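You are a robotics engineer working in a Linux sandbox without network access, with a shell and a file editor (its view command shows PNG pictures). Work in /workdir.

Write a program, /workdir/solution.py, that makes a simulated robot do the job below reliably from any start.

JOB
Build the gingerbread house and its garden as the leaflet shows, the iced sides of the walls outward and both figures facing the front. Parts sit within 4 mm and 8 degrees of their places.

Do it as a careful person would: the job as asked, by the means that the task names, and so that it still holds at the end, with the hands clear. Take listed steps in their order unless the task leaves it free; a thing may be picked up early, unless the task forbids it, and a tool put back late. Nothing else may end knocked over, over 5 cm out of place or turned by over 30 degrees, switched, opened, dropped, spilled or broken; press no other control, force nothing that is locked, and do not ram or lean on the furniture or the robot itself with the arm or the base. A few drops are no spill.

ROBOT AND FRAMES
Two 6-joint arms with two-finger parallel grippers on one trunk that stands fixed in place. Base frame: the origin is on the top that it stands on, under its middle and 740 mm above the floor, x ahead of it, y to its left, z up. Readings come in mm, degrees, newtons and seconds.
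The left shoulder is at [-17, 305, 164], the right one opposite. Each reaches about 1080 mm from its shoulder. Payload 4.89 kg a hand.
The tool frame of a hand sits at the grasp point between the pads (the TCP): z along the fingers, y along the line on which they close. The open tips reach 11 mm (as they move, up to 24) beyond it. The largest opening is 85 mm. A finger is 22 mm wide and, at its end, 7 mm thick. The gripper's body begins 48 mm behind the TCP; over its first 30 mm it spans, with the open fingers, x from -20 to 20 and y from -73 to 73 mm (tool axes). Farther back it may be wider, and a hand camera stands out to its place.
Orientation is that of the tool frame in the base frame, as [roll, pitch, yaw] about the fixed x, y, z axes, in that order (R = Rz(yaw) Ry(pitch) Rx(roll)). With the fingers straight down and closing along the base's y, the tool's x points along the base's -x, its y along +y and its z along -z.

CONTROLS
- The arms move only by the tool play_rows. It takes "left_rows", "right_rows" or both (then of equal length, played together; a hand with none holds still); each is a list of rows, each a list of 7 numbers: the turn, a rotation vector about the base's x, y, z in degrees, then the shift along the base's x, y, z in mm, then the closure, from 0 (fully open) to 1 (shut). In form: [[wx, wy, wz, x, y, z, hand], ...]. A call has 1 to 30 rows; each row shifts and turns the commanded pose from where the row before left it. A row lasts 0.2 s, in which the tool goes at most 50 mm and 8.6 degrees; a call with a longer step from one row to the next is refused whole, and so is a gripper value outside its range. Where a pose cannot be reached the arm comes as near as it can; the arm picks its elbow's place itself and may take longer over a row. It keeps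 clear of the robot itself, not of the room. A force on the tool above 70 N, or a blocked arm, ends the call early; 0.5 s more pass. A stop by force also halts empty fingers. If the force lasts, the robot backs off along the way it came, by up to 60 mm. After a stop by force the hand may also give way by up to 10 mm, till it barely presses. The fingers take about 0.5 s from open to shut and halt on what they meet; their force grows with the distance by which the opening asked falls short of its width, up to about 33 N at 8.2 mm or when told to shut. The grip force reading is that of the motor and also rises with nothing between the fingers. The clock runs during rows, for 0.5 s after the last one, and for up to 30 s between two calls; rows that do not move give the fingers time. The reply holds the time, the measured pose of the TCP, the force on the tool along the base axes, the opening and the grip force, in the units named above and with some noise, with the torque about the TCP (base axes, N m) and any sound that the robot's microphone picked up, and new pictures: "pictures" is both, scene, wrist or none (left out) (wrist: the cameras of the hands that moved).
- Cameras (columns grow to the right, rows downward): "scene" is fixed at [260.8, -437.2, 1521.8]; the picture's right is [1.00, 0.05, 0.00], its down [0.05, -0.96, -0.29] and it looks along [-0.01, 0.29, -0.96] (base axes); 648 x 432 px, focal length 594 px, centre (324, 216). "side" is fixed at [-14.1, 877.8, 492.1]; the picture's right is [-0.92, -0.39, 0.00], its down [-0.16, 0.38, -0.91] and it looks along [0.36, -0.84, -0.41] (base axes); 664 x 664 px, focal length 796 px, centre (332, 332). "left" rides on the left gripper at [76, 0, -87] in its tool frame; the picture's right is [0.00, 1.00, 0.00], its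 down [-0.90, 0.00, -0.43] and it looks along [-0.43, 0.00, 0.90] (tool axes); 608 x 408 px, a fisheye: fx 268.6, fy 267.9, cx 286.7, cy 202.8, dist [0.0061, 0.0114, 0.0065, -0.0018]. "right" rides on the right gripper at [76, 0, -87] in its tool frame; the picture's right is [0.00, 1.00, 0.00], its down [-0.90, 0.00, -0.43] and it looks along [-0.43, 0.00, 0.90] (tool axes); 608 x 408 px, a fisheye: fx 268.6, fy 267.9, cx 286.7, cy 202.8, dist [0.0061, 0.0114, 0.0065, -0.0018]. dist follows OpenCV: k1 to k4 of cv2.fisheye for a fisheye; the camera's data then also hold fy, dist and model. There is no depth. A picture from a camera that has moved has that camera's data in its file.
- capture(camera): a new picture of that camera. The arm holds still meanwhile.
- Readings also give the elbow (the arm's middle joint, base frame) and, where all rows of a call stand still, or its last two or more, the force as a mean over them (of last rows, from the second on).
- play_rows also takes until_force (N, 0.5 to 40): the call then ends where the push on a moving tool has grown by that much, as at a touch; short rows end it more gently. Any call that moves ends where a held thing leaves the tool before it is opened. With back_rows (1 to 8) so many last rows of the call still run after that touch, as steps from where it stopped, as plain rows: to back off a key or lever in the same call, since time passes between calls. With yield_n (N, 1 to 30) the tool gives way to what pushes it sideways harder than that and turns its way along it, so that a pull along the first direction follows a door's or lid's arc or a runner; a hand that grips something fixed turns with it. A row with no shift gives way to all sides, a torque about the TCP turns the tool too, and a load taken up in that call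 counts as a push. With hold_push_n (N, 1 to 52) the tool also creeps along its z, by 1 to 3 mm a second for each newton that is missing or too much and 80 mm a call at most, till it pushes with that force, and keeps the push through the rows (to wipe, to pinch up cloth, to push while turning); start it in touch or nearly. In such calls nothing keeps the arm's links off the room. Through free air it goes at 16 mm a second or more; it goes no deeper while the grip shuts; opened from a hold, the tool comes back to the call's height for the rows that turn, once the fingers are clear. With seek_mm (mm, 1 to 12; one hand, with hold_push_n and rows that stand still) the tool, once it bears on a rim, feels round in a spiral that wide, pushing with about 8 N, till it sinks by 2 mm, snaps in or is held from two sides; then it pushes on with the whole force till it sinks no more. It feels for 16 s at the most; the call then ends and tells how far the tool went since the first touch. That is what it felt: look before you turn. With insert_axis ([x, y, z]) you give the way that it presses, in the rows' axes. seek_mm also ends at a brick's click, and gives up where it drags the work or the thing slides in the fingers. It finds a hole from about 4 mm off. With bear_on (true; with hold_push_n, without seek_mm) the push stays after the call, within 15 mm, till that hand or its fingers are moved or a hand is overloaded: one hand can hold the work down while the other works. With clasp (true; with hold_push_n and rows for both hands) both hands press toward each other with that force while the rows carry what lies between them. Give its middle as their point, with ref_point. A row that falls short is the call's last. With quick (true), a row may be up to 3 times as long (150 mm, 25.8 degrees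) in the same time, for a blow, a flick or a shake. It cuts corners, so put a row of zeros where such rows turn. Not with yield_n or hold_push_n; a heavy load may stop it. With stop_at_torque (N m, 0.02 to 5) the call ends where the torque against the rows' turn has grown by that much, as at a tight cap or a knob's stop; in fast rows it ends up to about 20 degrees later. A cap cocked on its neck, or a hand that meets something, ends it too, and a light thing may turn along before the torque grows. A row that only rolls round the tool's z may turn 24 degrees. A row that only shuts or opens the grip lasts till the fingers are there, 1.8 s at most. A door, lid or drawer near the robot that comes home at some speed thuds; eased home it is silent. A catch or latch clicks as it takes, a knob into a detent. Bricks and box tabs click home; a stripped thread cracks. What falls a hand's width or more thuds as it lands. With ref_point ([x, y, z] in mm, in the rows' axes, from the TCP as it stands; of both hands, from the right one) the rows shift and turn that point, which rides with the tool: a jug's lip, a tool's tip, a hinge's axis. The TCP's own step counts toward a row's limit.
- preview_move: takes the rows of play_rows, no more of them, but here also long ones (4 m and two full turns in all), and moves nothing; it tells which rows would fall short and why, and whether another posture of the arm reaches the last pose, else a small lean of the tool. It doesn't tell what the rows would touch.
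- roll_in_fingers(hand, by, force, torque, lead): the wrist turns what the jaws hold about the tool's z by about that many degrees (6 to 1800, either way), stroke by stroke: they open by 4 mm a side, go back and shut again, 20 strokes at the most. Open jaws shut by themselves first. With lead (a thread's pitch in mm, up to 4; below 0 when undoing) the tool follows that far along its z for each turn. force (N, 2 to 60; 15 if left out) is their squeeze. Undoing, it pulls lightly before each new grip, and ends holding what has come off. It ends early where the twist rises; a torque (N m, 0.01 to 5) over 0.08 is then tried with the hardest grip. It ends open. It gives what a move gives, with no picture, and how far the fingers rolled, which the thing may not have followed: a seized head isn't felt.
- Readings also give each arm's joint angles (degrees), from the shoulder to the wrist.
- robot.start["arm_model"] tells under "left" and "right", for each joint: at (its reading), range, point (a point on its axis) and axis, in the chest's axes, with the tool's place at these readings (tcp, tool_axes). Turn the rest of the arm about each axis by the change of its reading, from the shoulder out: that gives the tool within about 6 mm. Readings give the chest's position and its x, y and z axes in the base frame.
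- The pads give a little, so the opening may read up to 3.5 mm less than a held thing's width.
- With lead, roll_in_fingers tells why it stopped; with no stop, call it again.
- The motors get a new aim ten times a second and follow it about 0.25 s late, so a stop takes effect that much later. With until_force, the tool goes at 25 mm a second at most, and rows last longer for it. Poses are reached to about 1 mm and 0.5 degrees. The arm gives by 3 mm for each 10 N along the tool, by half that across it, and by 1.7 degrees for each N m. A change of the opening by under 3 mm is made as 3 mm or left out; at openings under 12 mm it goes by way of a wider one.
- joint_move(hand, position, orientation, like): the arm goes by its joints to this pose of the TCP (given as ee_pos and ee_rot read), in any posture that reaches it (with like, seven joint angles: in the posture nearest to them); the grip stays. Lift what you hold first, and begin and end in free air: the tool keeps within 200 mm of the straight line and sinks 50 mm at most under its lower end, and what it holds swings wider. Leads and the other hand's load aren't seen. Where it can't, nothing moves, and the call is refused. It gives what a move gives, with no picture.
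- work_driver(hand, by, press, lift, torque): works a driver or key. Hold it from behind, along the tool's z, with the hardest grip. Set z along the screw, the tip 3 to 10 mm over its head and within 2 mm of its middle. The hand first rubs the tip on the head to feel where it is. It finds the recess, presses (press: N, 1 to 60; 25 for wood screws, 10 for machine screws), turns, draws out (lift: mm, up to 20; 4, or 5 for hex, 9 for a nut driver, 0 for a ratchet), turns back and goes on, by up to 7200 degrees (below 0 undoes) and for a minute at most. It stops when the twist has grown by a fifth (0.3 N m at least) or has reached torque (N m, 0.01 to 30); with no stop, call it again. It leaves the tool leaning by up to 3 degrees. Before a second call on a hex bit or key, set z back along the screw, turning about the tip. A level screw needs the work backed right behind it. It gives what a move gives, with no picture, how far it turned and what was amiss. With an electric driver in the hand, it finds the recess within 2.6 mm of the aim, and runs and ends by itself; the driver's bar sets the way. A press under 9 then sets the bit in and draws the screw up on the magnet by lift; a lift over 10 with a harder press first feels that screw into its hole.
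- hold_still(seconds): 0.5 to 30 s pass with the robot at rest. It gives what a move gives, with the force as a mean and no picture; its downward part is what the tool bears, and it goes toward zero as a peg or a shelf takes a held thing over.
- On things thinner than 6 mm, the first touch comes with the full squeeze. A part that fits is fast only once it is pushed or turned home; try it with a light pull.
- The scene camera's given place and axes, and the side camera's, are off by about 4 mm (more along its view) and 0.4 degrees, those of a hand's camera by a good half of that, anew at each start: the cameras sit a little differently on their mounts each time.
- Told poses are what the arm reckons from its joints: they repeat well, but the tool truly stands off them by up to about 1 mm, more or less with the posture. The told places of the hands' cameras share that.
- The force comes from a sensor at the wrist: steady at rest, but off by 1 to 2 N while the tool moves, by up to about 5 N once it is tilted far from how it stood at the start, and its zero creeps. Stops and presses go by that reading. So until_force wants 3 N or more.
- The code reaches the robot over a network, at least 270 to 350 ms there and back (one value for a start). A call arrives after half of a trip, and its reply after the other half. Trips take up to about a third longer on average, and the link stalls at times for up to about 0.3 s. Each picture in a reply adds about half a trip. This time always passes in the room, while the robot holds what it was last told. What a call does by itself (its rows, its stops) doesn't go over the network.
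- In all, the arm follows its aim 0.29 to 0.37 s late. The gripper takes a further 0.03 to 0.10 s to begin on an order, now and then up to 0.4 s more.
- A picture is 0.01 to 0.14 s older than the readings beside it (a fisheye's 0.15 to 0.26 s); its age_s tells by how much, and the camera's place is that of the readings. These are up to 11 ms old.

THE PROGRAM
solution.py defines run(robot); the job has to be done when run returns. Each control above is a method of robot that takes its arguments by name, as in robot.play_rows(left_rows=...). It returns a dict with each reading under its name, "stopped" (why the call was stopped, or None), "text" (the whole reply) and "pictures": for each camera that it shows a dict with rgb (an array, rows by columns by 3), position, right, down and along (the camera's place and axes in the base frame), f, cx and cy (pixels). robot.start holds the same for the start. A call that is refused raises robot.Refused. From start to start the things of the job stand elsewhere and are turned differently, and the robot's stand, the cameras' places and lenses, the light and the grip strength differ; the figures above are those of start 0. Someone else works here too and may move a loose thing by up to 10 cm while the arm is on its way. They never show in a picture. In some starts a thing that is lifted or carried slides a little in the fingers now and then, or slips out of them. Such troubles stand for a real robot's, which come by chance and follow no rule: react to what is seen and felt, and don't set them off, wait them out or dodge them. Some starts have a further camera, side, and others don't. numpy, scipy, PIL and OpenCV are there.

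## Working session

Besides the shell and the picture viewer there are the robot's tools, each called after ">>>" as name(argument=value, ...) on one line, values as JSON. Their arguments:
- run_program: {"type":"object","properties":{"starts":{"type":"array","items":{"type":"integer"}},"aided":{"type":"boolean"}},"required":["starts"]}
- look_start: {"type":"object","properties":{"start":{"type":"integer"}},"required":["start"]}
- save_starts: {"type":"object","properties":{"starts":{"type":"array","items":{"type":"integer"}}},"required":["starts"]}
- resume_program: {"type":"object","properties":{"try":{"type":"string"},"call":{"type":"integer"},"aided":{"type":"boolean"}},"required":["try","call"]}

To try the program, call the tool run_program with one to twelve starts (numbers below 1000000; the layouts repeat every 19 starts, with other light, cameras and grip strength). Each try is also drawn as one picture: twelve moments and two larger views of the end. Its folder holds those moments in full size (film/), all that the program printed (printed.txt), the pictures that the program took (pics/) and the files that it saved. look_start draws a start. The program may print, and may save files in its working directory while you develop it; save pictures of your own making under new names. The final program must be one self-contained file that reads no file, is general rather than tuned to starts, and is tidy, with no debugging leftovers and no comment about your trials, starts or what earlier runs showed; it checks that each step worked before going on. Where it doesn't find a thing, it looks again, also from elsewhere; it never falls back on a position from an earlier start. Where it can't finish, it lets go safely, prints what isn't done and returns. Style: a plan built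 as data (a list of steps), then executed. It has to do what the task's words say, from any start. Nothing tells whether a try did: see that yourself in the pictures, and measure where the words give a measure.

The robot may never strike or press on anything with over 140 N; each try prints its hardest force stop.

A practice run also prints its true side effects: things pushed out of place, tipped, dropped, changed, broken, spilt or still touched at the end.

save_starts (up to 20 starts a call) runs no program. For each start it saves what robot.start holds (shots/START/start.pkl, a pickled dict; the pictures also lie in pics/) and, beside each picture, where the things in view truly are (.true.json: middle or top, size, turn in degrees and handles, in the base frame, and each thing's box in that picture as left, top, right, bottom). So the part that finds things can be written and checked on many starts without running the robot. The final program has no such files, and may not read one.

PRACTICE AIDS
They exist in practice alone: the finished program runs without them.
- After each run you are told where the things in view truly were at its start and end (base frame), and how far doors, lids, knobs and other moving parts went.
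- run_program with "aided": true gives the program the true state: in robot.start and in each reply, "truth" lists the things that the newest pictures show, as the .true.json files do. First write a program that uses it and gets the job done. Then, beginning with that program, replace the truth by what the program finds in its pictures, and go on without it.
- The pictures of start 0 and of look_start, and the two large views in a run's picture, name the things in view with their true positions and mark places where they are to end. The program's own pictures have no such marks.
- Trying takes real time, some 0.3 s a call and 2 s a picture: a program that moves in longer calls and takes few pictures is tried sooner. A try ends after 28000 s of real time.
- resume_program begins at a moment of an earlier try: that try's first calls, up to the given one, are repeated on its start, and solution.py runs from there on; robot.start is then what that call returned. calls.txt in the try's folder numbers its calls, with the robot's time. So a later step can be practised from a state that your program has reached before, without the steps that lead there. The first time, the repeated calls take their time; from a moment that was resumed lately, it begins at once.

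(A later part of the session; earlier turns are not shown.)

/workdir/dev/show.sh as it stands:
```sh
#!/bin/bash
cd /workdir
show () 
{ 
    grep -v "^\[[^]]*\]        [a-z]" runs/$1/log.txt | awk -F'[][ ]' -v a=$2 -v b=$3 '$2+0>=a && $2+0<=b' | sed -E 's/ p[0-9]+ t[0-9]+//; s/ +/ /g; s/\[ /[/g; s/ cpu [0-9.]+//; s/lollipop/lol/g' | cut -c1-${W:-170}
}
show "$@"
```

```bash
cd /workdir; cat src/70_work.py
```

```text
# ----------------------------------------------------------------------------
# The work: choosing a grasp, picking a part up and setting it down
# ----------------------------------------------------------------------------

FAR, NEAR = 90.0, 36.0
LIFT, HOVER, RETREAT = 35.0, 22.0, 45.0
LEAST_ROOM = 0.8
STEEPEST = 76.0
TRIES = 12
TOLERANCES = (2.2, 3), (2.6, 4.5), (3, 6)  # how near a part has to get to each pose of its way, try after try
STEM_LEAD = 1.5
LEAN = 1.8  # how far aside a lollipop's ball is let go
CREEP = (0.25, 0.6, 0.25, 0.6, 0.2, 0.6)  # the share of a grip's slide that needs no strong evidence

Picks = collections.namedtuple("Picks", "arm part grip holds costs")
Pick = collections.namedtuple("Pick", "arm part grip hold cost")


def approach_stroke(tools):
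    """The poses that a hand passes on its way to a grasp, as a stack of stacks."""
    return np.array([backed(tools, distance) for distance in (0, 12, NEAR, FAR)])


def lift_stroke(tools):
    return np.array([raised(tools, height) for height in (0, 15, LIFT)])


def place_stroke(way, holds):
    """The same for setting down along a way. `holds` are tool poses in the part's frame."""
    tools = [point @ holds for point in way]
    midway = straight(way[-2], way[-1], [0.5])[0] @ holds
    return np.array([*tools[::-1], midway, raised(tools[0], HOVER), *(backed(tools[-1], d) for d in (15, RETREAT))])


def turns_of(kind):
    return kind.shape.symmetries[::len(kind.shape.symmetries) // 24 or 1]


class Planner(Scene):
    def __init__(self, robot):
        super().__init__(robot)
        self.tries = collections.Counter()

    def holder_of(self, step):
        """The part that sits in the step's place, if one does.

        A lollipop that leans far is set anew, but only a few times."""
        for part in self.bodies:
            if part.kind is step.kind and all(part is not arm.load for arm in self.arms):
                angle = 8 if not step.socket else 6.3 if self.tries[step] < 7 else 12
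                if part.shape.alike(part.world, self.board.world @ step.place, 4, angle):
                    return part
        return None

    def pending(self):
        return [step for step in PLAN if not self.holder_of(step)]

    def spares(self, kind):
        """The parts of a kind that are still to be built in. One that lies on the board has to go first."""
        built = [self.holder_of(step) for step in PLAN]
        parts = [part for part in self.bodies if part.kind is kind and part not in built]
        middles = [apply(inv(self.board.world) @ part.world, part.shape.middle) for part in parts]
        return [part for part, middle in zip(parts, middles) if (np.abs(middle) < self.board.shape.high)[:2].all()] or parts

    def stroke_costs(self, arm, stroke, opening, ignore=()):
        """How much each of the strokes is disliked for its tilt and for want of room; infinite where it won't do."""
        joints = joints_at(arm.side, stroke, JOINT_RESERVE).reshape(len(stroke), -1, 6)
        room = np.where((np.abs(joints - joints[0]).max((0, 2)) < 60) & (tilt_of(stroke[0]) < STEEPEST), np.inf, -np.inf)
        beside = np.full((len(PARKS), len(room)), np.inf)
        for stage in joints:
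            hopeful = np.flatnonzero(room > LEAST_ROOM)
            for batch in np.array_split(hopeful, len(hopeful) // 200 + 1) if len(hopeful) else ():
                room[batch] = np.minimum(room[batch], arm.room(stage[batch], opening, ignore, alone=True))
                beside[:, batch] = np.minimum(beside[:, batch], [arm.room_to_other(stage[batch], park) for park in PARKS])
        room = np.minimum(room, beside.max(0) - 4)
        cost = (tilt_of(stroke[0]) / 45) ** 2 + 3 / np.clip(room, LEAST_ROOM, 8)
        return np.where(room > LEAST_ROOM, cost + norm(stroke[0, :, :2, 3] - SHOULDER[:2] * [1, arm.side]) / 600, np.inf)

    def place_costs(self, arm, step, part, grip, holds):
        """The same for the step, for each hold and each of the like ways to turn the part."""
        stroke = place_stroke(self.board.world @ step.way, (turns_of(step.kind) @ holds[:, None]).reshape(-1, 4, 4))
        return self.stroke_costs(arm, stroke, grip.opening, [part]).reshape(len(holds), -1)

    def load_costs(self, arm, step):
        return self.place_costs(arm, step, arm.load, arm.grip, arm.hold[None])[0]

    def picks_of(self, part, shuffle=0.0):
        """All the ways to pick the part up."""
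        found = []
        for arm, grip in itertools.product(self.arms, part.kind.grips):
            holds, costs = grip.holds_for(part.world)
            for stroke, opening, ignore in ((approach_stroke, grip.opening, []), (lift_stroke, grip.width, [part])):
                if len(holds):
                    costs = costs + self.stroke_costs(arm, stroke(part.world @ holds), opening, ignore) / 2
                    holds, costs = holds[costs < np.inf], costs[costs < np.inf]
            if len(holds):
                found.append(Picks(arm, part, grip, holds, costs + self.random.uniform(0, shuffle, len(costs))))
        return found

    def picks_after(self, stopover, part):
        before = part.local, part.parent
        part.local, part.parent = stopover.place, self.board
        picks = self.picks_of(part)
        part.local, part.parent = before
        return picks

    def best_pick(self, step, picks):
        """Of these picks the one that suits the step best, or None."""
        place, options = self.board.world @ step.place, []
        for arm, part, grip, holds, costs in picks:
            likely = np.argsort(costs + (tilt_of(place @ holds) / 45) ** 2)[:600 // len(turns_of(step.kind))]
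            costs = costs[likely] + self.place_costs(arm, step, part, grip, holds[likely]).min(1)
            costs += norm(part.world[:3, 3] - place[:3, 3]) / 200
            options += [Pick(arm, part, grip, holds[likely[costs.argmin()]], costs.min())] if costs.min() < np.inf else []
        return min(options, key=lambda pick: pick.cost, default=None)

    def stopovers(self, part, least=0.0):
        """Steps that put the part down in a free place at least so far off: standing in a rack, or lying on the table."""
        def nearest(places, others, needed):
            places = np.array([place for place in places if norm(place[:3, 3] - part.world[:3, 3]) >= least])
            places = places[room_among(carried(places, part.kind.shape.balls), others, table=False) > needed]
            return inv(self.board.world) @ places[np.argsort(norm(places[:, :3, 3] - part.world[:3, 3]))[:14]]

        others, steps = [other for other in self.bodies if other is not part], []
        racks = [tray.world @ pose(side * x, y, TRAY_TOP, yaw=yaw) for side, tray in self.trays.items()
                 for x, y, _ in RACKS.values() for yaw in (0, 180)]
        for stand in part.kind.stands:
            places = nearest([rack @ stand for rack in racks], [other for other in others if other.kind], 6)
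            steps += [Step("rack", part.kind, place, (raised(place, 16), raised(place, -0.5))) for place in places]
        for rest in part.kind.rests[:-1] or part.kind.rests:
            spots = self.random.uniform([200, -520, 0], [600, 660, 360], (150, 3))
            places = nearest([pose(x, y, yaw=yaw) @ rest for x, y, yaw in spots], others, 28)
            steps += [Step("table", part.kind, place, (raised(place, 16), raised(place, 1))) for place in places]
        return steps

    def detour(self, step, part, picks):
        """A stopover from which the part gets to its place, straight or by way of a second one, and the pick for it."""
        stopovers = self.stopovers(part)
        onward = functools.cache(lambda stopover: self.picks_after(stopover, part))
        last = functools.cache(lambda stopover: self.best_pick(step, onward(stopover)))
        firsts = sorted(((first, pick) for first in stopovers if (pick := self.best_pick(first, picks))), key=lambda o: o[1].cost)
        options = list(itertools.islice((option for option in firsts if last(option[0])), 6))
        if options:
            return min(options, key=lambda option: option[1].cost + last(option[0]).cost)
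        return next(((first, pick) for first, pick in firsts
                     if any(last(second) and self.best_pick(second, onward(first)) for second in stopovers)), None)

    def clearing(self, part):
        """A stopover for a loose part that keeps the fingers from this one, and the pick for it."""
        built = [self.holder_of(step) for step in PLAN]
        loose = [other for other in self.bodies if other.kind and other is not part and other not in built]
        balls = carried(part.world[None], part.shape.balls)
        for room, other in sorted(((room_among(balls, [other], False, 90)[0], other) for other in loose), key=lambda o: o[0]):
            picks = self.picks_of(other) if room < 90 else []
            for stopover in self.stopovers(other, 150) if picks else ():
                if stopover.name == "rack" and (pick := self.best_pick(stopover, picks)):
                    return stopover, pick
        return None

    def choose(self, step, shuffle):
        """The step to take, and the pick for it: this one, or else one that makes a part handier."""
        picks = {part: self.picks_of(part, shuffle) for part in self.spares(step.kind)}
        if pick := self.best_pick(step, sum(picks.values(), [])):
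            return step, pick
        for part in picks:
            if option := self.detour(step, part, picks[part]) or self.clearing(part):
                return option
        raise Setback(f"there is no way to bring the {step.name} to its place")


class Builder(Planner):
    fumbles = 0  # how often the part in hand could not be set down

    def pick(self, arm, part, grip, hold):
        goal = part.world @ hold
        arm.claim(np.concatenate([approach_stroke(goal), lift_stroke(goal)]))
        arm.travel(backed(goal, FAR))
        arm.open_to(grip.opening)
        self.unsure.add(part)
        views = []
        for _ in range(2):
            views.append(arm.look())
            before, local = part.world, part.local
            if not self.measure(views, {**self.ground_near(part), part: part.kind.play})[part].good:
                part.local = local
                raise Setback(f"the {part.name} is not where it was")
            goal = shifted(goal, (part.world - before)[:3, 3]) if grip.ball else part.world @ hold
            if arm.room(joints_at(arm.side, goal), alone=True)[0] < -1:
                raise Setback(f"there is no room to grasp the {part.name}")
            arm.move(backed(goal, NEAR))
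        if arm.feel([goal]):
            raise Setback(f"the fingers met something on their way to the {part.name}")
        arm.take(part, grip, inv(part.world) @ goal)
        self.unsure.remove(part)
        self.fumbles = 0
        arm.move(raised(arm.tool, LIFT), step=12)

    def neighbours(self, part):
        return [other for other in family_of(self.board, self.bodies)[1:]
                if other is not part and norm(other.world[:3, 3] - part.world[:3, 3]) < 130]

    def check_ground(self, part, views):
        grounds = self.ground_near(part)
        matches = self.measure(views, grounds, self.neighbours(part), (9, 6, 4, 2.5, 1.5))
        for ground in grounds:
            if matches[ground].missing and matches[ground].expected > 300:
                raise Setback(f"the {ground.name} is not where it was")

    def check_load(self, arm, views, doubt):
        """Measures how the held part sits in the fingers and over the board; in `doubt`, it may have slid far."""
        part, seat, held = arm.load, arm.seat, arm.seat.local
        self.check_ground(part, views)
        if arm.grip.ball:
            fit(views, self.bodies, [part], {seat: (0.6, 0.4, 0.6, 0.2, 0.2, 0.2)})
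            return
        match = settle(views, self.bodies, part, seat, [(held, 0)], np.multiply(arm.grip.slide, CREEP))
        if doubt or not match.good:
            crept = seat.local
            slid = settle(views, self.bodies, part, seat, arm.slides(held), arm.grip.slide)
            surprise = min(2 * sum(gap(crept, seat.local)), 0.12 * match.expected, 20)
            match, seat.local = (slid, seat.local) if slid.score > match.score + surprise else (match, crept)
        if match.missing:
            seat.local = held
            raise Setback(f"the {part.name} does not sit in the fingers as it did")

    def check_stem(self, arm, views):
        """Measures where a held lollipop's stem points, if the pictures leave no doubt of it. Returns whether they do."""
        part, seat, held = arm.load, arm.seat, (arm.load.local, arm.seat.local)
        self.check_ground(part, views)
        for _ in range(2):
            fit(views, self.bodies, [part], {seat: arm.grip.slide}, (9, 5, 2.5, 1.5))
            world, lead = find_stem(views, part.world)
            part.put(world, seat)
        fit(views, self.bodies, [part], {seat: arm.grip.slide}, (4, 2.5, 1.5))
        if lead < STEM_LEAD:
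            part.local, seat.local = held
        return lead >= STEM_LEAD

    def size_up(self, arm, step, stroke):
        """Measures the load as it hovers over its place. Returns the arms that have it in view."""
        part = arm.load
        passed = [part.world] if arm.grip.ball else self.board.world @ step.way[-2:]
        points = np.concatenate([apply(T, part.shape.outline) for T in passed])
        views = [arm.look()]
        views += self.watch(arm.other, points, views, stroke)
        if not arm.grip.ball:
            self.check_load(arm, views, True)
            return [arm, arm.other][:len(views)]
        for _ in range(3 if step.socket else 1):
            views += self.watch(arm.other, points, views, stroke)
            if self.check_stem(arm, views) or not step.socket:
                return [arm, arm.other][:len(views)]
        raise Setback(f"it is not plain where the stem of the {part.name} points")

    def ease_off(self, arm, place):
        """Lays a lollipop's stem against the wall of its socket and frees the ball by and by, so that it doesn't topple."""
        aside = LEAN * unit(np.cross(arm.tool[:3, 1], UP)) + (place - arm.load.world)[:3, 3] * [1, 1, 0]
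        arm.feel([raised(arm.tool, 2), raised(shifted(arm.tool, aside), 2), shifted(arm.tool, aside)])
        arm.unload()
        for slack in (0.7, 3.8):
            arm.open_to(arm.grip.width + slack)

    def check_lean(self, part, step, views):
        """Measures how far a lollipop leans in its socket."""
        self.check_ground(part, views)
        part.parent, ring = self.board, [5 * ray_from(azimuth, 0)[:2] for azimuth in range(0, 360, 60)]
        starts = [(leaning(step.place, *offset), 0) for offset in [(0, 0), *ring]]
        match = settle(views, self.bodies, part, part, starts, (2, 2, 0.4, 1, 1, 0))
        part.local = leaning(step.place, *(part.local - step.place)[:2, 3])
        return match

    def check_rest(self, part, step, views):
        """Measures where a part has come to rest."""
        if step.socket:
            match = self.check_lean(part, step, views)
        else:
            match = self.measure(views, {**self.ground_near(part), part: part.kind.play}, self.neighbours(part))[part]
        if match.missing:
            self.bodies.remove(part)
            raise Setback(f"the {part.name} did not stay in its place")

    def release(self, arm, step, place, eyes):
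        """Lets the load go, draws the hand back, and looks at the outcome."""
        part = arm.load
        self.ease_off(arm, self.board.world @ place) if step.socket else arm.unload()
        part.local, part.parent = place, self.board
        arm.open_to(arm.grip.opening)
        arm.move(backed(arm.tool, RETREAT), step=12)
        self.check_rest(part, step, [eye.look() for eye in eyes])

    def set_down(self, arm, step):
        part, costs = arm.load, self.load_costs(arm, step)
        turn = turns_of(step.kind)[costs.argmin()]
        self.fumbles += 1

        def tool_for(point):
            return self.board.world @ point @ turn @ arm.hold

        stroke = place_stroke(self.board.world @ step.way, turn @ arm.hold)
        arm.claim(stroke)
        arm.travel(raised(tool_for(step.way[0]), HOVER))
        eyes = self.size_up(arm, step, stroke)

        for last, point in zip((raised(step.way[0], HOVER), *step.way), step.way):
            for tolerance in TOLERANCES[:1 if step.socket else None]:
                goals = [tool_for(last), tool_for(point)]
                if arm.room(joints_at(arm.side, goals), ignore=[part], alone=True).min() < -1:
                    raise Setback(f"the {part.name} has shifted too far in the fingers")
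                touched = arm.feel(goals)
                self.check_load(arm, [eye.look() for eye in eyes], touched)
                if part.shape.alike(part.world, self.board.world @ point, *tolerance):
                    break
                arm.feel([tool_for(last) @ inv(tool_for(point)) @ arm.tool] if touched else [tool_for(last)], force=8)
            else:
                raise Setback(f"the {part.name} does not go into its place")
        self.release(arm, step, step.place @ turn, eyes)

    def let_go(self, arm):
        """Lowers the load onto a free patch of the table, however it is held, and opens the fingers."""
        part, reach = arm.load, 1.5 * arm.load.shape.radius
        spots = self.random.uniform([200, -520, 0], [600, 660, 360], (300, 3))
        lows = np.array([pose(x, y, finger_reach(arm.opening) + 6, yaw=yaw) @ FINGERS_DOWN for x, y, yaw in spots])
        others = [body for body in self.bodies if body is not part]
        room = room_among(carried(lows, np.zeros((1, 4))), others, table=False, enough=reach + 40)
        for low in lows[np.argsort(norm(lows[:, :3, 3] - arm.tool[:3, 3]) / 20 - room)][:40]:
            joints = joints_at(arm.side, [low, raised(low, 2 * reach), raised(low, 2 * reach + FAR)], JOINT_RESERVE)
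            if arm.room(joints, ignore=[part], alone=True).min() > 0 and (way := arm.route(joints[1])) is not None:
                arm.follow(way)
                arm.feel([low], force=3)
                self.bodies.remove(arm.unload())
                arm.open_to(arm.grip.opening)
                return arm.move(raised(arm.tool, FAR), step=12)
        raise Setback(f"there is no place to put the {part.name} down")

    def lay_aside(self, arm):
        stopovers = self.stopovers(arm.load) if self.fumbles < 4 else []
        costs = [self.load_costs(arm, stopover).min() + 5 * (stopover.name == "table") for stopover in stopovers]
        if min(costs, default=np.inf) == np.inf:
            return self.let_go(arm)
        self.set_down(arm, stopovers[np.argmin(costs)])

    def carry_out(self, step):
        """Takes the step, or a step toward it."""
        for arm in self.arms:
            if arm.load:
                fitting = arm.load.kind is step.kind and self.fumbles < 3 and self.load_costs(arm, step).min() < np.inf
                return self.set_down(arm, step) if fitting else self.lay_aside(arm)
        for part in self.spares(step.kind):
            if part in self.unsure:
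                self.inspect(part)
        step, pick = self.choose(step, shuffle=0.4 * self.tries[step])
        self.pick(pick.arm, pick.part, pick.grip, pick.hold)
        if self.load_costs(pick.arm, step).min() < np.inf:
            self.set_down(pick.arm, step)

    def withdraw(self):
        """Takes the hands out from among the things, as far as the arms reach."""
        for arm in self.arms:
            goals = np.array([(raised if arm.load else backed)(arm.tool, RETREAT * share) for share in (1, 0.5)])
            goals = goals[~np.isnan(joints_at(arm.side, goals)[:, 0])]
            if len(goals) and arm.room(arm.joints)[0] < TRAVEL_ROOM and arm.tool[2, 3] < 200:
                with contextlib.suppress(Setback):
                    arm.feel(goals[:1], force=8)

    def review(self):
        """Looks the whole table over and, once all is built, the lollipops closely, since they may sag."""
        self.withdraw()
        views = self.take_stock()
        if not self.calibrated:
            self.calibrate(views)
        for step in PLAN:
            if step.socket and not self.pending() and (views := self.close_views(self.holder_of(step))):
                self.check_rest(self.holder_of(step), step, views)

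    def build(self):
        """Works through the plan, with a review at the start, after each setback and at the end."""
        for arm in self.arms:
            arm.move(raised(arm.tool, max(380 - arm.tool[2, 3], 0)))
        in_doubt = True
        while (pending := self.pending()) or in_doubt:
            step = pending[0] if pending else PLAN[-1]
            if self.tries[step] == TRIES:
                return
            try:
                if in_doubt:
                    self.review()
                    in_doubt = False
                else:
                    self.carry_out(step)
                    self.tries[step] += 1
                    in_doubt = not self.pending()
            except (Setback, self.robot.Refused) as setback:
                print(f"{step.name}: {setback}")
                self.tries[step] += 1
                in_doubt = True

    def leave(self):
        """Puts down what is still held, and takes the hands well clear."""
        self.withdraw()
        for arm in self.arms:
            with contextlib.suppress(Setback):
                if arm.load:
                    self.let_go(arm)
                arm.park()


def run(robot):
    builder = Builder(robot)
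    for stage in (builder.build, builder.leave):
        try:
            stage()
        except (Setback, robot.Refused) as trouble:
            print(f"Stopped: {trouble}")
    pending = builder.pending()
    print("Not done: " + ", ".join(step.name for step in pending) if pending else "The house and its garden are built.")
```

```bash
cd /workdir; cat src/25_plan.py
```

```text
# ----------------------------------------------------------------------------
# The kinds of parts, and the plan that the leaflet shows
# ----------------------------------------------------------------------------


def finger_reach(opening):
    """How far the fingertips stand beyond the tool's origin."""
    return math.sqrt(57.2 ** 2 - (opening / 2 - 6.5) ** 2) - 33.2


@dataclass(frozen=True, eq=False)
class Grip:
    """A way to hold a part."""
    width: float  # between the pads
    opening: float  # on the way there and back
    squeezes: tuple  # by how much less the opening is asked, try after try: enough to hold, too little to dent
    depth: float  # how far behind their tips the pads meet the part
    slide: tuple  # how far the part may be off in the fingers, in the tool's axes
    holds: np.ndarray  # tool poses in the part's frame
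    costs: np.ndarray  # how much each of them is disliked
    ball: bool = False  # whether it is for a ball, which is taken from above, however its stem points

    def holds_for(self, world):
        """The holds and their costs for a part in this pose."""
        if not self.ball:
            return self.holds, self.costs
        holds = inv(world) @ pose(*world[:3, 3]) @ self.holds
        askew = np.abs(holds[:, 2, 1])
        return holds[askew < 0.84], (self.costs + 3 * askew + 10 * np.maximum(askew - 0.6, 0))[askew < 0.84]


def pinch(width, squeezes, depth, slide, spots, tilts, arounds=(0, 180), offset=0, cost=0.0, spun=(0,), ball=False, margin=9):
    """The pads meet the part at one of the spots, `offset` from their middle toward their lower edge.

    A spot is a frame with y along the closing line and z toward an untilted hand. Earlier spots are preferred.
    The hand is tilted about the closing line, turned around the spot's z, and spun about the part's z."""
    holds = np.array([[pose(yaw=spin) @ spot @ pose(pitch=tilt, yaw=around) @ pose(-offset, yaw=flip) @ FINGERS_DOWN
                       for spin, around, tilt, flip in itertools.product(spun, arounds, tilts, (0, 180))] for spot in spots])
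    costs = cost + np.repeat(0.3 * np.arange(len(spots)), holds.shape[1])
    return Grip(width, width + margin, squeezes, depth, slide, backed(holds.reshape(-1, 4, 4), finger_reach(width) - depth), costs, ball)


def stepwise(first, step=0.6):
    return tuple(first + step * k for k in range(8))


def by_faces(*spots):
    """A grip for a flat part that stands, at one of these (x, z) spots."""
    return pinch(THICKNESS, (0.5, 0.55, 0.6, 0.65, 0.7, 0.8, 1.4, 2), 9, (5, 0.5, 5, 0.8, 5, 0.8),
                 [pose(x, 0, z) for x, z in spots], range(-60, 61, 12), arounds=[0])


def by_edges(width, *spots):
    """A grip for a plate that lies on either face: the corners of the pads stop just short of the ground."""
    faces = [spot @ pose(pitch=face) @ pose(z=THICKNESS / 2 - 1) for spot in spots for face in (0, 180)]
    return pinch(width, stepwise(2), 3, (3, 1.5, 3, 3, 12, 3), faces, (12, 24, 36, 48, 60), offset=8, cost=4)


def across(x, z, slope=0):
    """A spot in the middle plane of a flat part, for fingers that close along its x, or at a slope to it."""
    return pose(x, 0, z, pitch=-slope) @ pose(pitch=90, yaw=90)


@dataclass(frozen=True, eq=False)
class Kind:
    name: str
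    shape: Shape
    grips: list
    rests: list  # the poses in which it can rest on bare ground
    stands: list  # the poses in which it can stand in a rack
    play: tuple  # how far it may be off where it rests


def flat_kind(name, shape, *grips, on_end=()):
    rests = [shape.resting(pose(roll=roll)) for roll in (90, -90, 0)]
    stands = [pose(), *(shape.resting(pose(pitch=side * pitch) @ pose(*-shape.middle * UP)) for pitch in on_end for side in (-1, 1))]
    return Kind(name, shape, grips, rests, stands, (3, 2, 2, 1.5, 1.5, 3))


def roof_kind():
    shape, gumdrop, around = roof_shape(), [pose(z=14.5)], range(0, 360, 15)
    width, slide = 2 * GUMDROP_RADIUS, (2, 2, 2, 4, 4, 5)
    grips = [pinch(width, stepwise(2.7), 5, slide, gumdrop, [0], around[:12]),
             pinch(width, stepwise(2.7), 3.5, slide, gumdrop, (12, 24), around, offset=5, cost=1.5),
             pinch(width, stepwise(2.7), 3.5, slide, gumdrop, (36, 48), around, offset=7.5, cost=2.5),
             by_edges(75, *(pose(x, 0, THICKNESS / 2) for x in (0, -30, 30)))]
    rests = [pose(), shape.resting(pose(roll=155)), shape.resting(pose(pitch=165))]
    stands = [shape.resting(pose(pitch=90, yaw=90) @ pose(z=-THICKNESS / 2))]
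    return Kind("roof panel", shape, grips, rests, stands, (4, 4, 2, 1.5, 1.5, 4))


def stick_kind():
    shape, spots = stick_shape(), [pose(x) for x in (0, 15, -15, 35, -35)]
    grips = [pinch(2 * STICK_RADIUS, stepwise(1.1, 0.3), 3, (4, 0.7, 2, 1, 5, 1), spots, [0], [0]),
             pinch(2 * STICK_RADIUS, stepwise(1.1, 0.3), 2.5, (4, 0.7, 2, 1, 8, 1), spots, (10, 25, 40), offset=8.5, cost=2)]
    return Kind("candy stick", shape, grips, [shape.resting(pose())], [], (4, 4, 2, 0, 2, 4))


def lollipop_kind(name, colour):
    shape, around = lollipop_shape(colour), range(0, 360, 15)
    width, slide = 2 * BALL_RADIUS, (2, 1, 2, 8, 8, 8)
    grips = [pinch(width, stepwise(1.5, 0.5), 7.5, slide, [pose()], range(0, 61, 10), around, ball=True),
             pinch(width, stepwise(1.5, 0.5), 5, slide, [pose()], range(20, 61, 10), around, offset=6, cost=1, ball=True),
             pinch(width, stepwise(1.5, 0.5), 4, slide, [pose(roll=roll) for roll in (0, 9, -9)], range(-48, 49, 12), [0],
                   offset=6.5, cost=2, spun=range(0, 360, 10), ball=True, margin=7)]
    return Kind(name, shape, grips, [shape.resting(pose(roll=roll)) for roll in (80, 0)], [], (4, 4, 4, 7, 7, 0))


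TREE_TIERS = by_edges(42.8, across(0, 30.5)), by_edges(30.8, across(0, 49))
GABLE = flat_kind("gable", gable_shape(), by_faces((0, 87), (0, 93), (30, 66), (-30, 66)),
                  by_edges(76, across(30, 35, 70), across(-30, 35, -70)), on_end=[106.5])
WALL = flat_kind("wall", wall_shape(), by_faces((0, 45), (0, 49), (30, 45), (-30, 45)),
                 by_edges(56, *(across(x, 28, 90) for x in (0, 28, -28))), on_end=[90])
FORKED = flat_kind("forked tree half", forked_shape(), by_faces((0, 47), (0, 51)), *TREE_TIERS)
POINTED = flat_kind("pointed tree half", pointed_shape(), by_faces((0, 71), (0, 72), (0, 58)), *TREE_TIERS)
MAN = flat_kind("gingerbread man", man_shape(), by_faces((0, 54), (0, 59), (-5, 59), (5, 59)),
                by_edges(43.4, across(0, 38.8)), by_edges(20.2, across(0, 54)))
SNOWMAN = flat_kind("snowman", snowman_shape(), by_faces((0, 54), (0, 60), (-5, 60), (5, 60)),
                    by_edges(22.6, across(0, 45)), by_edges(31.4, across(0, 24)))
FENCE = flat_kind("fence", fence_shape(), by_faces((0, 26), (0, 30), (24, 27), (-24, 27)), by_edges(72, across(0, 25)),
                  pinch(72, stepwise(2), 8, (3, 1, 4, 2, 5, 2), [pose(z=24, yaw=90)], range(0, 49, 12), cost=2))
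ROOF = roof_kind()
STICK = stick_kind()
ORANGE_LOLLIPOP = lollipop_kind("orange lollipop", ORANGE)
PURPLE_LOLLIPOP = lollipop_kind("purple lollipop", PURPLE)


@dataclass(frozen=True, eq=False)
class Step:
    name: str
    kind: Kind
    place: np.ndarray  # the part's pose on the board
    way: tuple  # the poses that it passes on its way there; it is let go in the last
    socket: bool = False  # whether the place is a socket, in which a lollipop has room to lean


def slotted(name, kind, x, y, yaw=0, drop=RAIL_TOP - BOARD_TOP):
    """A step in which the part goes straight down, the last `drop` mm of it between other things."""
    place = pose(x, y, BOARD_TOP, yaw=yaw)
    return Step(name, kind, place, (raised(place, drop + 6), raised(place, -0.5)))


def socketed(kind, x, y):
    """A step in which a lollipop's stem goes down into its socket."""
    place = pose(x, y, BOARD_TOP + BALL_HEIGHT)
    return Step(kind.name, kind, place, (raised(place, SOCKET_TOP - BOARD_TOP + 6), raised(place, -0.5)), socket=True)


def leaning(place, x, y):
    """The pose of a lollipop that sits in the socket of this place, with its ball so far off."""
    return aligned(shifted(place, [x, y, 0]), [x, y, BALL_HEIGHT - (SOCKET_TOP - BOARD_TOP) / 2])


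def walling(name, side):
    """A step in which a wall comes down askew between the gables, is turned square, and goes into its rails."""
    place = pose(46.5 * side, 36, BOARD_TOP, yaw=90 * side)
    askew = place @ pose(y=18, yaw=25)
    return Step(name, WALL, place, (raised(askew, 103), raised(askew, 14), raised(place, 14), raised(place, -0.5)))


def roofing(name, yaw):
    """A step in which a panel is laid on the gables a little too far up, and then drawn down to their hooks."""
    notch = pose(0, 36, BOARD_TOP, yaw=yaw) @ pose(58.4, 0, 55, pitch=ROOF_PITCH)
    place = notch @ pose(-37.5, yaw=90)
    return Step(name, ROOF, place, tuple(place @ pose(0, y, z) for y, z in ((2.5, 13), (2.5, 2.5), (1, 0.5))))


RIDGE = pose(0, 36, 122, yaw=90)
PLAN = [
    slotted("back gable", GABLE, 0, 84.5, yaw=180),
    slotted("front gable", GABLE, 0, -12.5),
    walling("left wall", -1),
    walling("right wall", 1),
    roofing("left roof panel", 180),
    roofing("right roof panel", 0),
    Step("candy stick", STICK, RIDGE, (raised(RIDGE, 12), raised(RIDGE, 3.5))),
    slotted("left forked tree half", FORKED, -108, 52, yaw=-90),
    slotted("right forked tree half", FORKED, 108, 52, yaw=90),
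    slotted("left pointed tree half", POINTED, -108, 52, drop=60),
    slotted("right pointed tree half", POINTED, 108, 52, drop=60),
    slotted("gingerbread man", MAN, -34, -58),
    slotted("snowman", SNOWMAN, 40, -58),
    socketed(ORANGE_LOLLIPOP, -108, -34),
    socketed(PURPLE_LOLLIPOP, 108, -34),
    slotted("left fence", FENCE, -96, -90),
    slotted("right fence", FENCE, 96, -90),
]
```

```bash
cd /workdir; cat src/50_arm.py
```

```text
# ----------------------------------------------------------------------------
# An arm: its readings, its moves and its camera
# ----------------------------------------------------------------------------

TRAVEL_ROOM = 12.0
SELF_ROOM = 15.0
LINK_ROOM = np.c_[np.zeros((len(LINK_OF_BALL), 3)), np.where(LINK_OF_BALL < 4, 2, 1) * SELF_ROOM]
SNAG_ROOM = 10.0  # degrees kept from a posture that the robot would not take
LOAD_ROOM = 6.0
JOINT_SPREAD = np.array([28.0, 20.0, 22.0, 28.0, 24.0, 40.0])


class Setback(Exception):
    """Something did not go as planned, so that the step has to be begun anew."""


def turns_between(tools):
    return Rotation.from_matrix(tools[1:, :3, :3] @ np.swapaxes(tools[:-1, :3, :3], 1, 2)).as_rotvec(degrees=True)


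def efforts(tools, step, turn):
    """How many rows each stretch between successive poses needs."""
    return np.maximum(norm(np.diff(tools[:, :3, 3], axis=0)) / step, norm(turns_between(tools)) / turn)


def straight(start, end, fractions):
    turn = Rotation.from_matrix(end[:3, :3] @ start[:3, :3].T).as_rotvec()
    tools = np.tile(start, (len(fractions), 1, 1))
    tools[:, :3, :3] = Rotation.from_rotvec(np.outer(fractions, turn)).as_matrix() @ start[:3, :3]
    tools[:, :3, 3] += np.outer(fractions, end[:3, 3] - start[:3, 3])
    return tools


def eased(effort):
    """The fractions of a move after each row, with a soft start and a soft end."""
    speeds = np.r_[0.25, 0.6, np.ones(max(math.ceil(effort - 1.7), 0)), 0.6, 0.25, 0.08, 0]
    return np.cumsum(speeds) / speeds.sum()


def facing(target, ray, distance, roll, above=12):
    """The tool pose whose camera sees the target along this ray, some degrees above the middle of its picture."""
    level = unit(np.cross(ray, [-0.01, 0.0, 1.0]))
    T = np.eye(4)
    T[:3] = np.c_[level, np.cross(ray, level), ray, target - distance * ray]
    return T @ pose(yaw=roll) @ pose(roll=-above) @ inv(CAMERA_MOUNT)


def explore(start, end, free, random):
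    """Grows a tree of free stretches from either end till the two meet. Returns the corners of a way, or None."""
    def nearest(tree, joints):
        return min(tree, key=lambda way: norm((way[-1] - joints) / JOINT_SPREAD))

    trees = [[start]], [[end]]
    for turn in range(400):
        aim = random.normal(start + random.uniform() * (end - start) - [0, 15, 5, 20, 0, 0], JOINT_SPREAD)
        way = nearest(trees[turn % 2], aim)
        stride = min(random.uniform(0.3, 1.5) / norm((aim - way[-1]) / JOINT_SPREAD), 1)
        corner = np.clip(way[-1] + stride * (aim - way[-1]), JOINT_LOW + JOINT_RESERVE, JOINT_HIGH - JOINT_RESERVE)
        if free(way[-1], corner):
            trees[turn % 2].append(way + [corner])
            other = nearest(trees[1 - turn % 2], corner)
            if free(corner, other[-1]):
                rest = (way + [corner] + other[::-1])[::-1 if turn % 2 else 1]
                corners = []
                while len(rest) > 1:
                    corners.append(rest[0])
                    rest = rest[next((k for k in range(len(rest) - 1, 1, -1) if free(rest[0], rest[k])), 1):]
                return corners + rest
    return None


class Arm:
    def __init__(self, robot, name, obstacles):
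        self.robot, self.name, self.obstacles = robot, name, obstacles
        self.side = 1 if name == "left" else -1
        self.fixtures = np.concatenate([MAST, rod(SHOULDER * [1, -self.side, 0], SHOULDER * [1, -self.side, 1], 112, 5)])
        self.mount = Body("mount", local=CAMERA_MOUNT)
        self.random = np.random.default_rng(0)
        self.other = self.load = self.grip = None
        self.snags = []
        self.seat = Body("seat")  # the frame between the pads that the load rides in
        self.told, self.hand = np.eye(4), Body("hand", local=np.eye(4))
        self.read(robot.start)
        self.closure = closure_for(self.opening)

    @property
    def tool(self):
        """The tool's pose: the one that is told, with what the last pictures corrected."""
        return self.hand.local

    @property
    def hold(self):
        """The tool's pose in the frame of its load."""
        return inv(self.seat.local @ self.load.local)

    def assume(self, tool):
        """Gives the hand a new frame, so that earlier pictures keep theirs."""
        self.hand = self.seat.parent = Body("hand", local=tool)

    def read(self, reply):
        told = pose(*reply[f"{self.name}_ee_pos"], *reply[f"{self.name}_ee_rot"])
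        self.assume(self.tool @ inv(self.told) @ told)
        self.told = told
        self.joints = np.delete(reply[f"{self.name}_joint angles"], 2)
        self.opening, self.force = reply[f"{self.name}_grip_width"], reply[f"{self.name}_grasp_force"]

    def balls(self):
        links = link_balls(skeleton(self.side, self.joints)[0])
        return np.concatenate([links[0], carried(self.tool[None], hand_balls(self.opening))[0]])

    def bulk(self, joints, opening=None):
        """A cover of the arm, the hand and its load that no other part of the robot should enter."""
        points, tools = skeleton(self.side, joints)
        hand = hand_bulk(opening or self.opening)
        if self.load:
            hand = np.concatenate([hand, np.insert(apply(inv(self.hold), self.load.shape.outline), 3, 13, axis=1)])
        return np.concatenate([(link_balls(points) + LINK_ROOM)[:, LINK_OF_BALL > 0], carried(tools, hand)], axis=1)

    def room_to_other(self, joints, other_joints):
        """For each of a stack of joint angles, the least room to the other arm in any of these postures."""
        return room_between(self.bulk(joints), self.other.bulk(other_joints).reshape(1, -1, 4))

    def room(self, joints, opening=None, ignore=(), alone=False):
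        """The room that the arm keeps from everything, for a stack of joint angles.

        With `alone`, neither its load nor the other arm counts."""
        joints = np.reshape(joints, (-1, 6))
        room, valid = np.full(len(joints), -np.inf), ~np.isnan(joints).any(1)
        if not valid.any():
            return room
        points, tools = skeleton(self.side, joints[valid])
        opening = opening or self.opening
        links, bulk, hand = link_balls(points), self.bulk(joints[valid], opening), hand_balls(opening)
        others = self.fixtures
        if not alone:
            others = np.concatenate([others, self.other.bulk(self.other.joints)[0]])
            if self.load:
                hand = np.concatenate([hand, carried(inv(self.hold)[None], self.load.shape.balls + [0, 0, 0, LOAD_ROOM])[0]])
        balls = np.concatenate([links[:, LINK_OF_BALL > 1], carried(tools, hand)], axis=1)
        bodies = [body for body in self.obstacles if body is not self.load and body not in ignore]
        hands = bulk[:, np.count_nonzero(LINK_OF_BALL):]
        wrist = np.concatenate([links[:, LINK_OF_BALL > 6], hands], axis=1)
        room[valid] = np.min([room_among(balls, bodies), room_between(bulk, others[None]),
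                              room_between(wrist, links[:, LINK_OF_BALL < 3]) - SELF_ROOM,
                              room_between(hands, links[:, LINK_OF_BALL == 4]) - SELF_ROOM,
                              *(np.abs(joints[valid] - snag).max(1) - SNAG_ROOM for snag in self.snags)], axis=0)
        return room

    def play(self, tools, **options):
        """Takes the tool through these poses, one a row. Returns why it was stopped, if it was."""
        tools = np.concatenate([self.tool[None], tools])
        rows = np.c_[turns_between(tools), np.diff(tools[:, :3, 3], axis=0), np.full(len(tools) - 1, self.closure)]
        for first in range(0, len(rows), 30):
            reply = self.robot.play_rows(**{f"{self.name}_rows": rows[first:first + 30].tolist()}, **options)
            self.read(reply)
            if self.load and self.force < 0.6:
                self.read(self.robot.hold_still(seconds=0.5))
            if self.load and self.force < 0.6:
                part = self.unload()
                self.obstacles.remove(part)
                raise Setback(f"the {part.name} has slipped out of the fingers")
            if reply["stopped"]:
                return reply["stopped"]
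            misses = [sum(gap(self.tool, tool)) for tool in tools[first:first + 31]]
            if misses[-1] > 15:
                snag = joints_at(self.side, tools[first + min(np.argmin(misses) + 1, len(misses) - 1)])
                self.snags += list(snag[~np.isnan(snag[:, 0])])
                raise Setback(f"the {self.name} arm fell short")
        return None

    def arrive(self, tools, leeway=3.5, **options):
        """The same, where it has to get to the last pose unless it is to stop at a touch. Returns whether it did stop."""
        stopped = self.play(tools, **options)
        distance, angle = gap(self.tool, tools[-1])
        if not (stopped and options) and (stopped or max(distance, 1.7 * angle) > leeway):
            raise Setback(f"the {self.name} arm did not arrive ({stopped or 'it fell short'})")
        return stopped is not None

    def move(self, goal, step=30.0):
        self.arrive(straight(self.tool, goal, eased(efforts(np.array([self.tool, goal]), step, 5.0)[0])))

    def feel(self, goals, force=4.0):
        """Goes slowly through the goals and stops at a touch. Returns whether there was one."""
        corners = np.array([self.tool, *goals])
        counts = np.ceil(efforts(corners, 4.0, 2.5) + 1)
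        tools = [straight(a, b, 1 - (1 - np.arange(1, count + 1) / count) ** 1.2) for a, b, count in zip(corners, goals, counts)]
        return self.arrive(np.concatenate(tools), until_force=force)

    def open_to(self, opening):
        self.closure = closure_for(opening)
        self.play(np.array([self.tool] * 3))

    def take(self, part, grip, hold):
        """Shuts the fingers on the part, a little farther each time till they hold it."""
        for attempt, squeeze in enumerate(grip.squeezes):
            self.open_to(grip.width - squeeze)
            enough = 1.9 if grip.ball else max(3 - 0.35 * attempt, 1.9)
            if self.force > enough and abs(self.opening - grip.width) < 3.5 + grip.width / 25:
                self.load, self.grip = part, grip
                self.seat.local = pose(z=finger_reach(grip.width) - grip.depth)
                part.put(self.tool @ inv(hold), self.seat)
                part.shape = part.kind.shape.squashed(hold[:3, 1], min(0.03, 0.6 / grip.width))
                return
            self.open_to(grip.opening)
        raise Setback(f"the fingers did not get hold of the {part.name}")

    def slides(self, seat):
        """Poses that the load's seat may have slid to from this one, and how unlikely each is."""
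        down = unit(self.tool[2, :3] @ seat[:3, :3] * [-1, 0, -1])
        widest = 4 * self.grip.slide[4]
        turns = np.linspace(-widest, widest, int(widest / 9) * 2 + 1)
        return [(seat @ pose(*depth * down, pitch=turn), 0.1 * (depth + abs(turn))) for depth in (0, 7, 14) for turn in turns]

    def unload(self):
        part, self.load = self.load, None
        part.put(part.world)
        part.shape = part.kind.shape
        return part

    def stretch(self, a, b):
        """Joint angles in small steps from a to b."""
        return np.linspace(a, b, int(efforts(skeleton(self.side, np.linspace(a, b, 9))[1], 9, 3).sum()) + 2)

    def route(self, end):
        """A free way to these joint angles, as a stack of joint angles, or None."""
        start_room, end_room = self.room([self.joints, end])
        if end_room < 0:
            return None

        def free(a, b):
            joints = self.stretch(a, b)
            needed = np.minimum(start_room + 0.3 * np.abs(joints - self.joints).max(1),
                                end_room + 0.3 * np.abs(joints - end).max(1)).clip(None, TRAVEL_ROOM + 2) - 2
            return all((self.room(joints[first::4]) > needed[first::4]).all() for first in (2, 0, 1, 3))

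        goal = skeleton(self.side, end)[1][0]
        for up, down in ((0, 0), (50, 50), (110, 0), (0, 110), (110, 110), (200, 200)):
            middle = joints_at(self.side, [raised(self.told, up), raised(goal, down)], JOINT_RESERVE / 2)
            corners = [self.joints, *middle[~np.isnan(middle[:, 0])], end]
            if all(free(a, b) for a, b in zip(corners, corners[1:])):
                break
        else:
            corners = explore(self.joints, end, free, self.random)
        return corners and np.concatenate([self.stretch(a, b) for a, b in zip(corners, corners[1:])])

    def follow(self, joints):
        """Goes along a way, the slower the less room it has."""
        room = np.convolve(np.pad(self.room(joints), 3, "edge"), np.ones(7) / 7, "valid")
        pace = np.interp(room[1:], [10, 28], [0.35, 1])
        effort = np.r_[0, np.cumsum(efforts(skeleton(self.side, joints)[1], 42, 7.5) / pace + 1e-6)]
        rows = np.stack([np.interp(eased(effort[-1]) * effort[-1], effort, q) for q in joints.T], axis=1)
        self.assume(self.told)
        self.arrive(skeleton(self.side, rows)[1], leeway=10)

    def parks_clear_of(self, other_joints):
        """The parking postures that leave the other arm room for these postures, the nearest first."""
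        room = self.room_to_other(PARKS, other_joints)
        order = np.argsort(norm((PARKS - self.joints) / JOINT_SPREAD) - np.minimum(room, 40))
        return PARKS[order[room[order] > 0]]

    def park(self, other_joints=None):
        for park in self.parks_clear_of(self.other.joints if other_joints is None else other_joints):
            if (way := self.route(park)) is not None:
                return self.follow(way)
        raise Setback(f"the {self.name} arm cannot make way")

    def claim(self, tools):
        """Sends the other arm off if it is in the way of these poses."""
        joints = joints_at(self.side, tools)
        joints = joints[~np.isnan(joints[:, 0])]
        if len(joints) and self.room_to_other(joints, self.other.joints).min() < TRAVEL_ROOM:
            self.other.park(joints)

    def travel(self, goal):
        """Goes to the goal through free air. The other arm makes way if it has to."""
        end = joints_at(self.side, goal)[0]
        self.claim(goal)
        way = self.route(end)
        for park in () if np.isnan(end[0]) else self.other.parks_clear_of(end):
            if way is None and (aside := self.other.route(park)) is not None:
                self.other.follow(aside)
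                way = self.route(end)
        if way is None:
            raise Setback(f"there is no free way for the {self.name} arm")
        self.follow(way)

    def look(self):
        picture = self.robot.capture(camera=self.name)["pictures"][self.name]
        return View(picture, self.hand, self.mount, np.concatenate([self.balls(), self.other.balls(), MAST]))
```

```bash
cd /workdir; dev/show.sh 019_start42 100 125 | cut -c1-260
```

```text
[101] fit 2 board 0.82/732 [-0.1 0. 0. -0. 0. -0. ]; tray 0.67/1186 [-0. 0. -0. -0. 0. -0.]; wall 0.90/197 [-0. -0.2 -0.2 -0.2 -0.2 -0.1]
[103] felt [0.2, 0.2, 0.4]
[104] grip 6.5 -> 6.7 3.1
[109] fit 2 board 0.91/2460 [-0.1 -0.1 -0. 0. -0. -0. ]; tray 0.86/204 [0.1 -0.3 0. 0. 0. -0.1]
[109] held doubt [0.5 0.5 -0.6 0.4 0.8 -0.1] w 6.7 3.2 on board [-27.7 34.7 137.6 0.6 -0.7 -65.3]
[110] felt [-0.3, -0.1, 0.2]
[112] fit 2 board 0.91/2480 [-0.1 0. -0. -0. -0. -0. ]; tray 0.87/183 [-0.1 0.1 0. 0. 0. -0. ]; gable 0.69/361 ; gable 0.66/347
[112] held [0.5 -0. 0.3 0.3 0. 0.1] w 6.7 2.7 on board [-28.4 35.6 115. 0.2 -0.1 -65. ]
[113] felt [0.5, -0.2, 0.2]
[115] fit 2 board 0.89/2519 [0.1 -0.1 0. -0. -0. -0. ]; tray 0.90/158 [-0.1 0. 0. 0. -0. 0. ]; gable 0.71/499 ; gable 0.69/347
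[115] held [0.2 -0.1 -0.2 0.2 0.2 0.1] w 6.7 2.9 on board [-28.1 35.3 25.6 -0. -0.5 -65.1]
[116] felt [-0.1, -0.4, 0.2]
[118] fit 2 board 0.87/2474 [-0.1 -0. 0. -0. -0. -0. ]; tray 0.84/134 [0.1 -0.2 0. 0. -0. -0. ]; gable 0.72/472 ; gable 0.09/317
[118] held [-0.5 -0. -0. -0.1 0.1 -0. ] w 6.7 3.0 on board [-46. 37.2 25.7 0.2 0.2 -89.8]
[119] felt [0.0, 0.0, 1.1]
[121] fit 2 board 0.86/2348 [0.2 0.1 -0. 0. -0. 0. ]; tray 0.90/117 [0. -0. 0. 0. -0. 0.]; gable 0.71/519 ; gable 0.09/313
[121] held [-0. 0.1 0.2 -0. -0.3 -0.1] w 6.7 3.1 on board [-46.9 36.2 11.9 -0.2 0.1 -90.2]
[125] fit 2 board 0.89/2672 [-0.2 0.1 -0. 0. -0. 0. ]; tray 0.86/188 [0.1 0.3 0. 0. 0. -0. ]; wall 0.82/308 [0. -0.2 -0.5 0.2 -0.2 -0.2]; gable 0.75/411 ; gable 0.09/335
[125] placed left wall off by [0. -0.2 -0.5 0.2 -0.2 -0.2]
[125] STEP right wall 0
[125] chose right wall [173.7 66.8 12. -0. 0. -86.7] cost 3.6
[125] pick left wall [300.9 364.2 8.2 0. -0.1 -87.8] grip 0 tilt 0 tool in part [-0. 0. 59.9 180. 0. 180. ]
```

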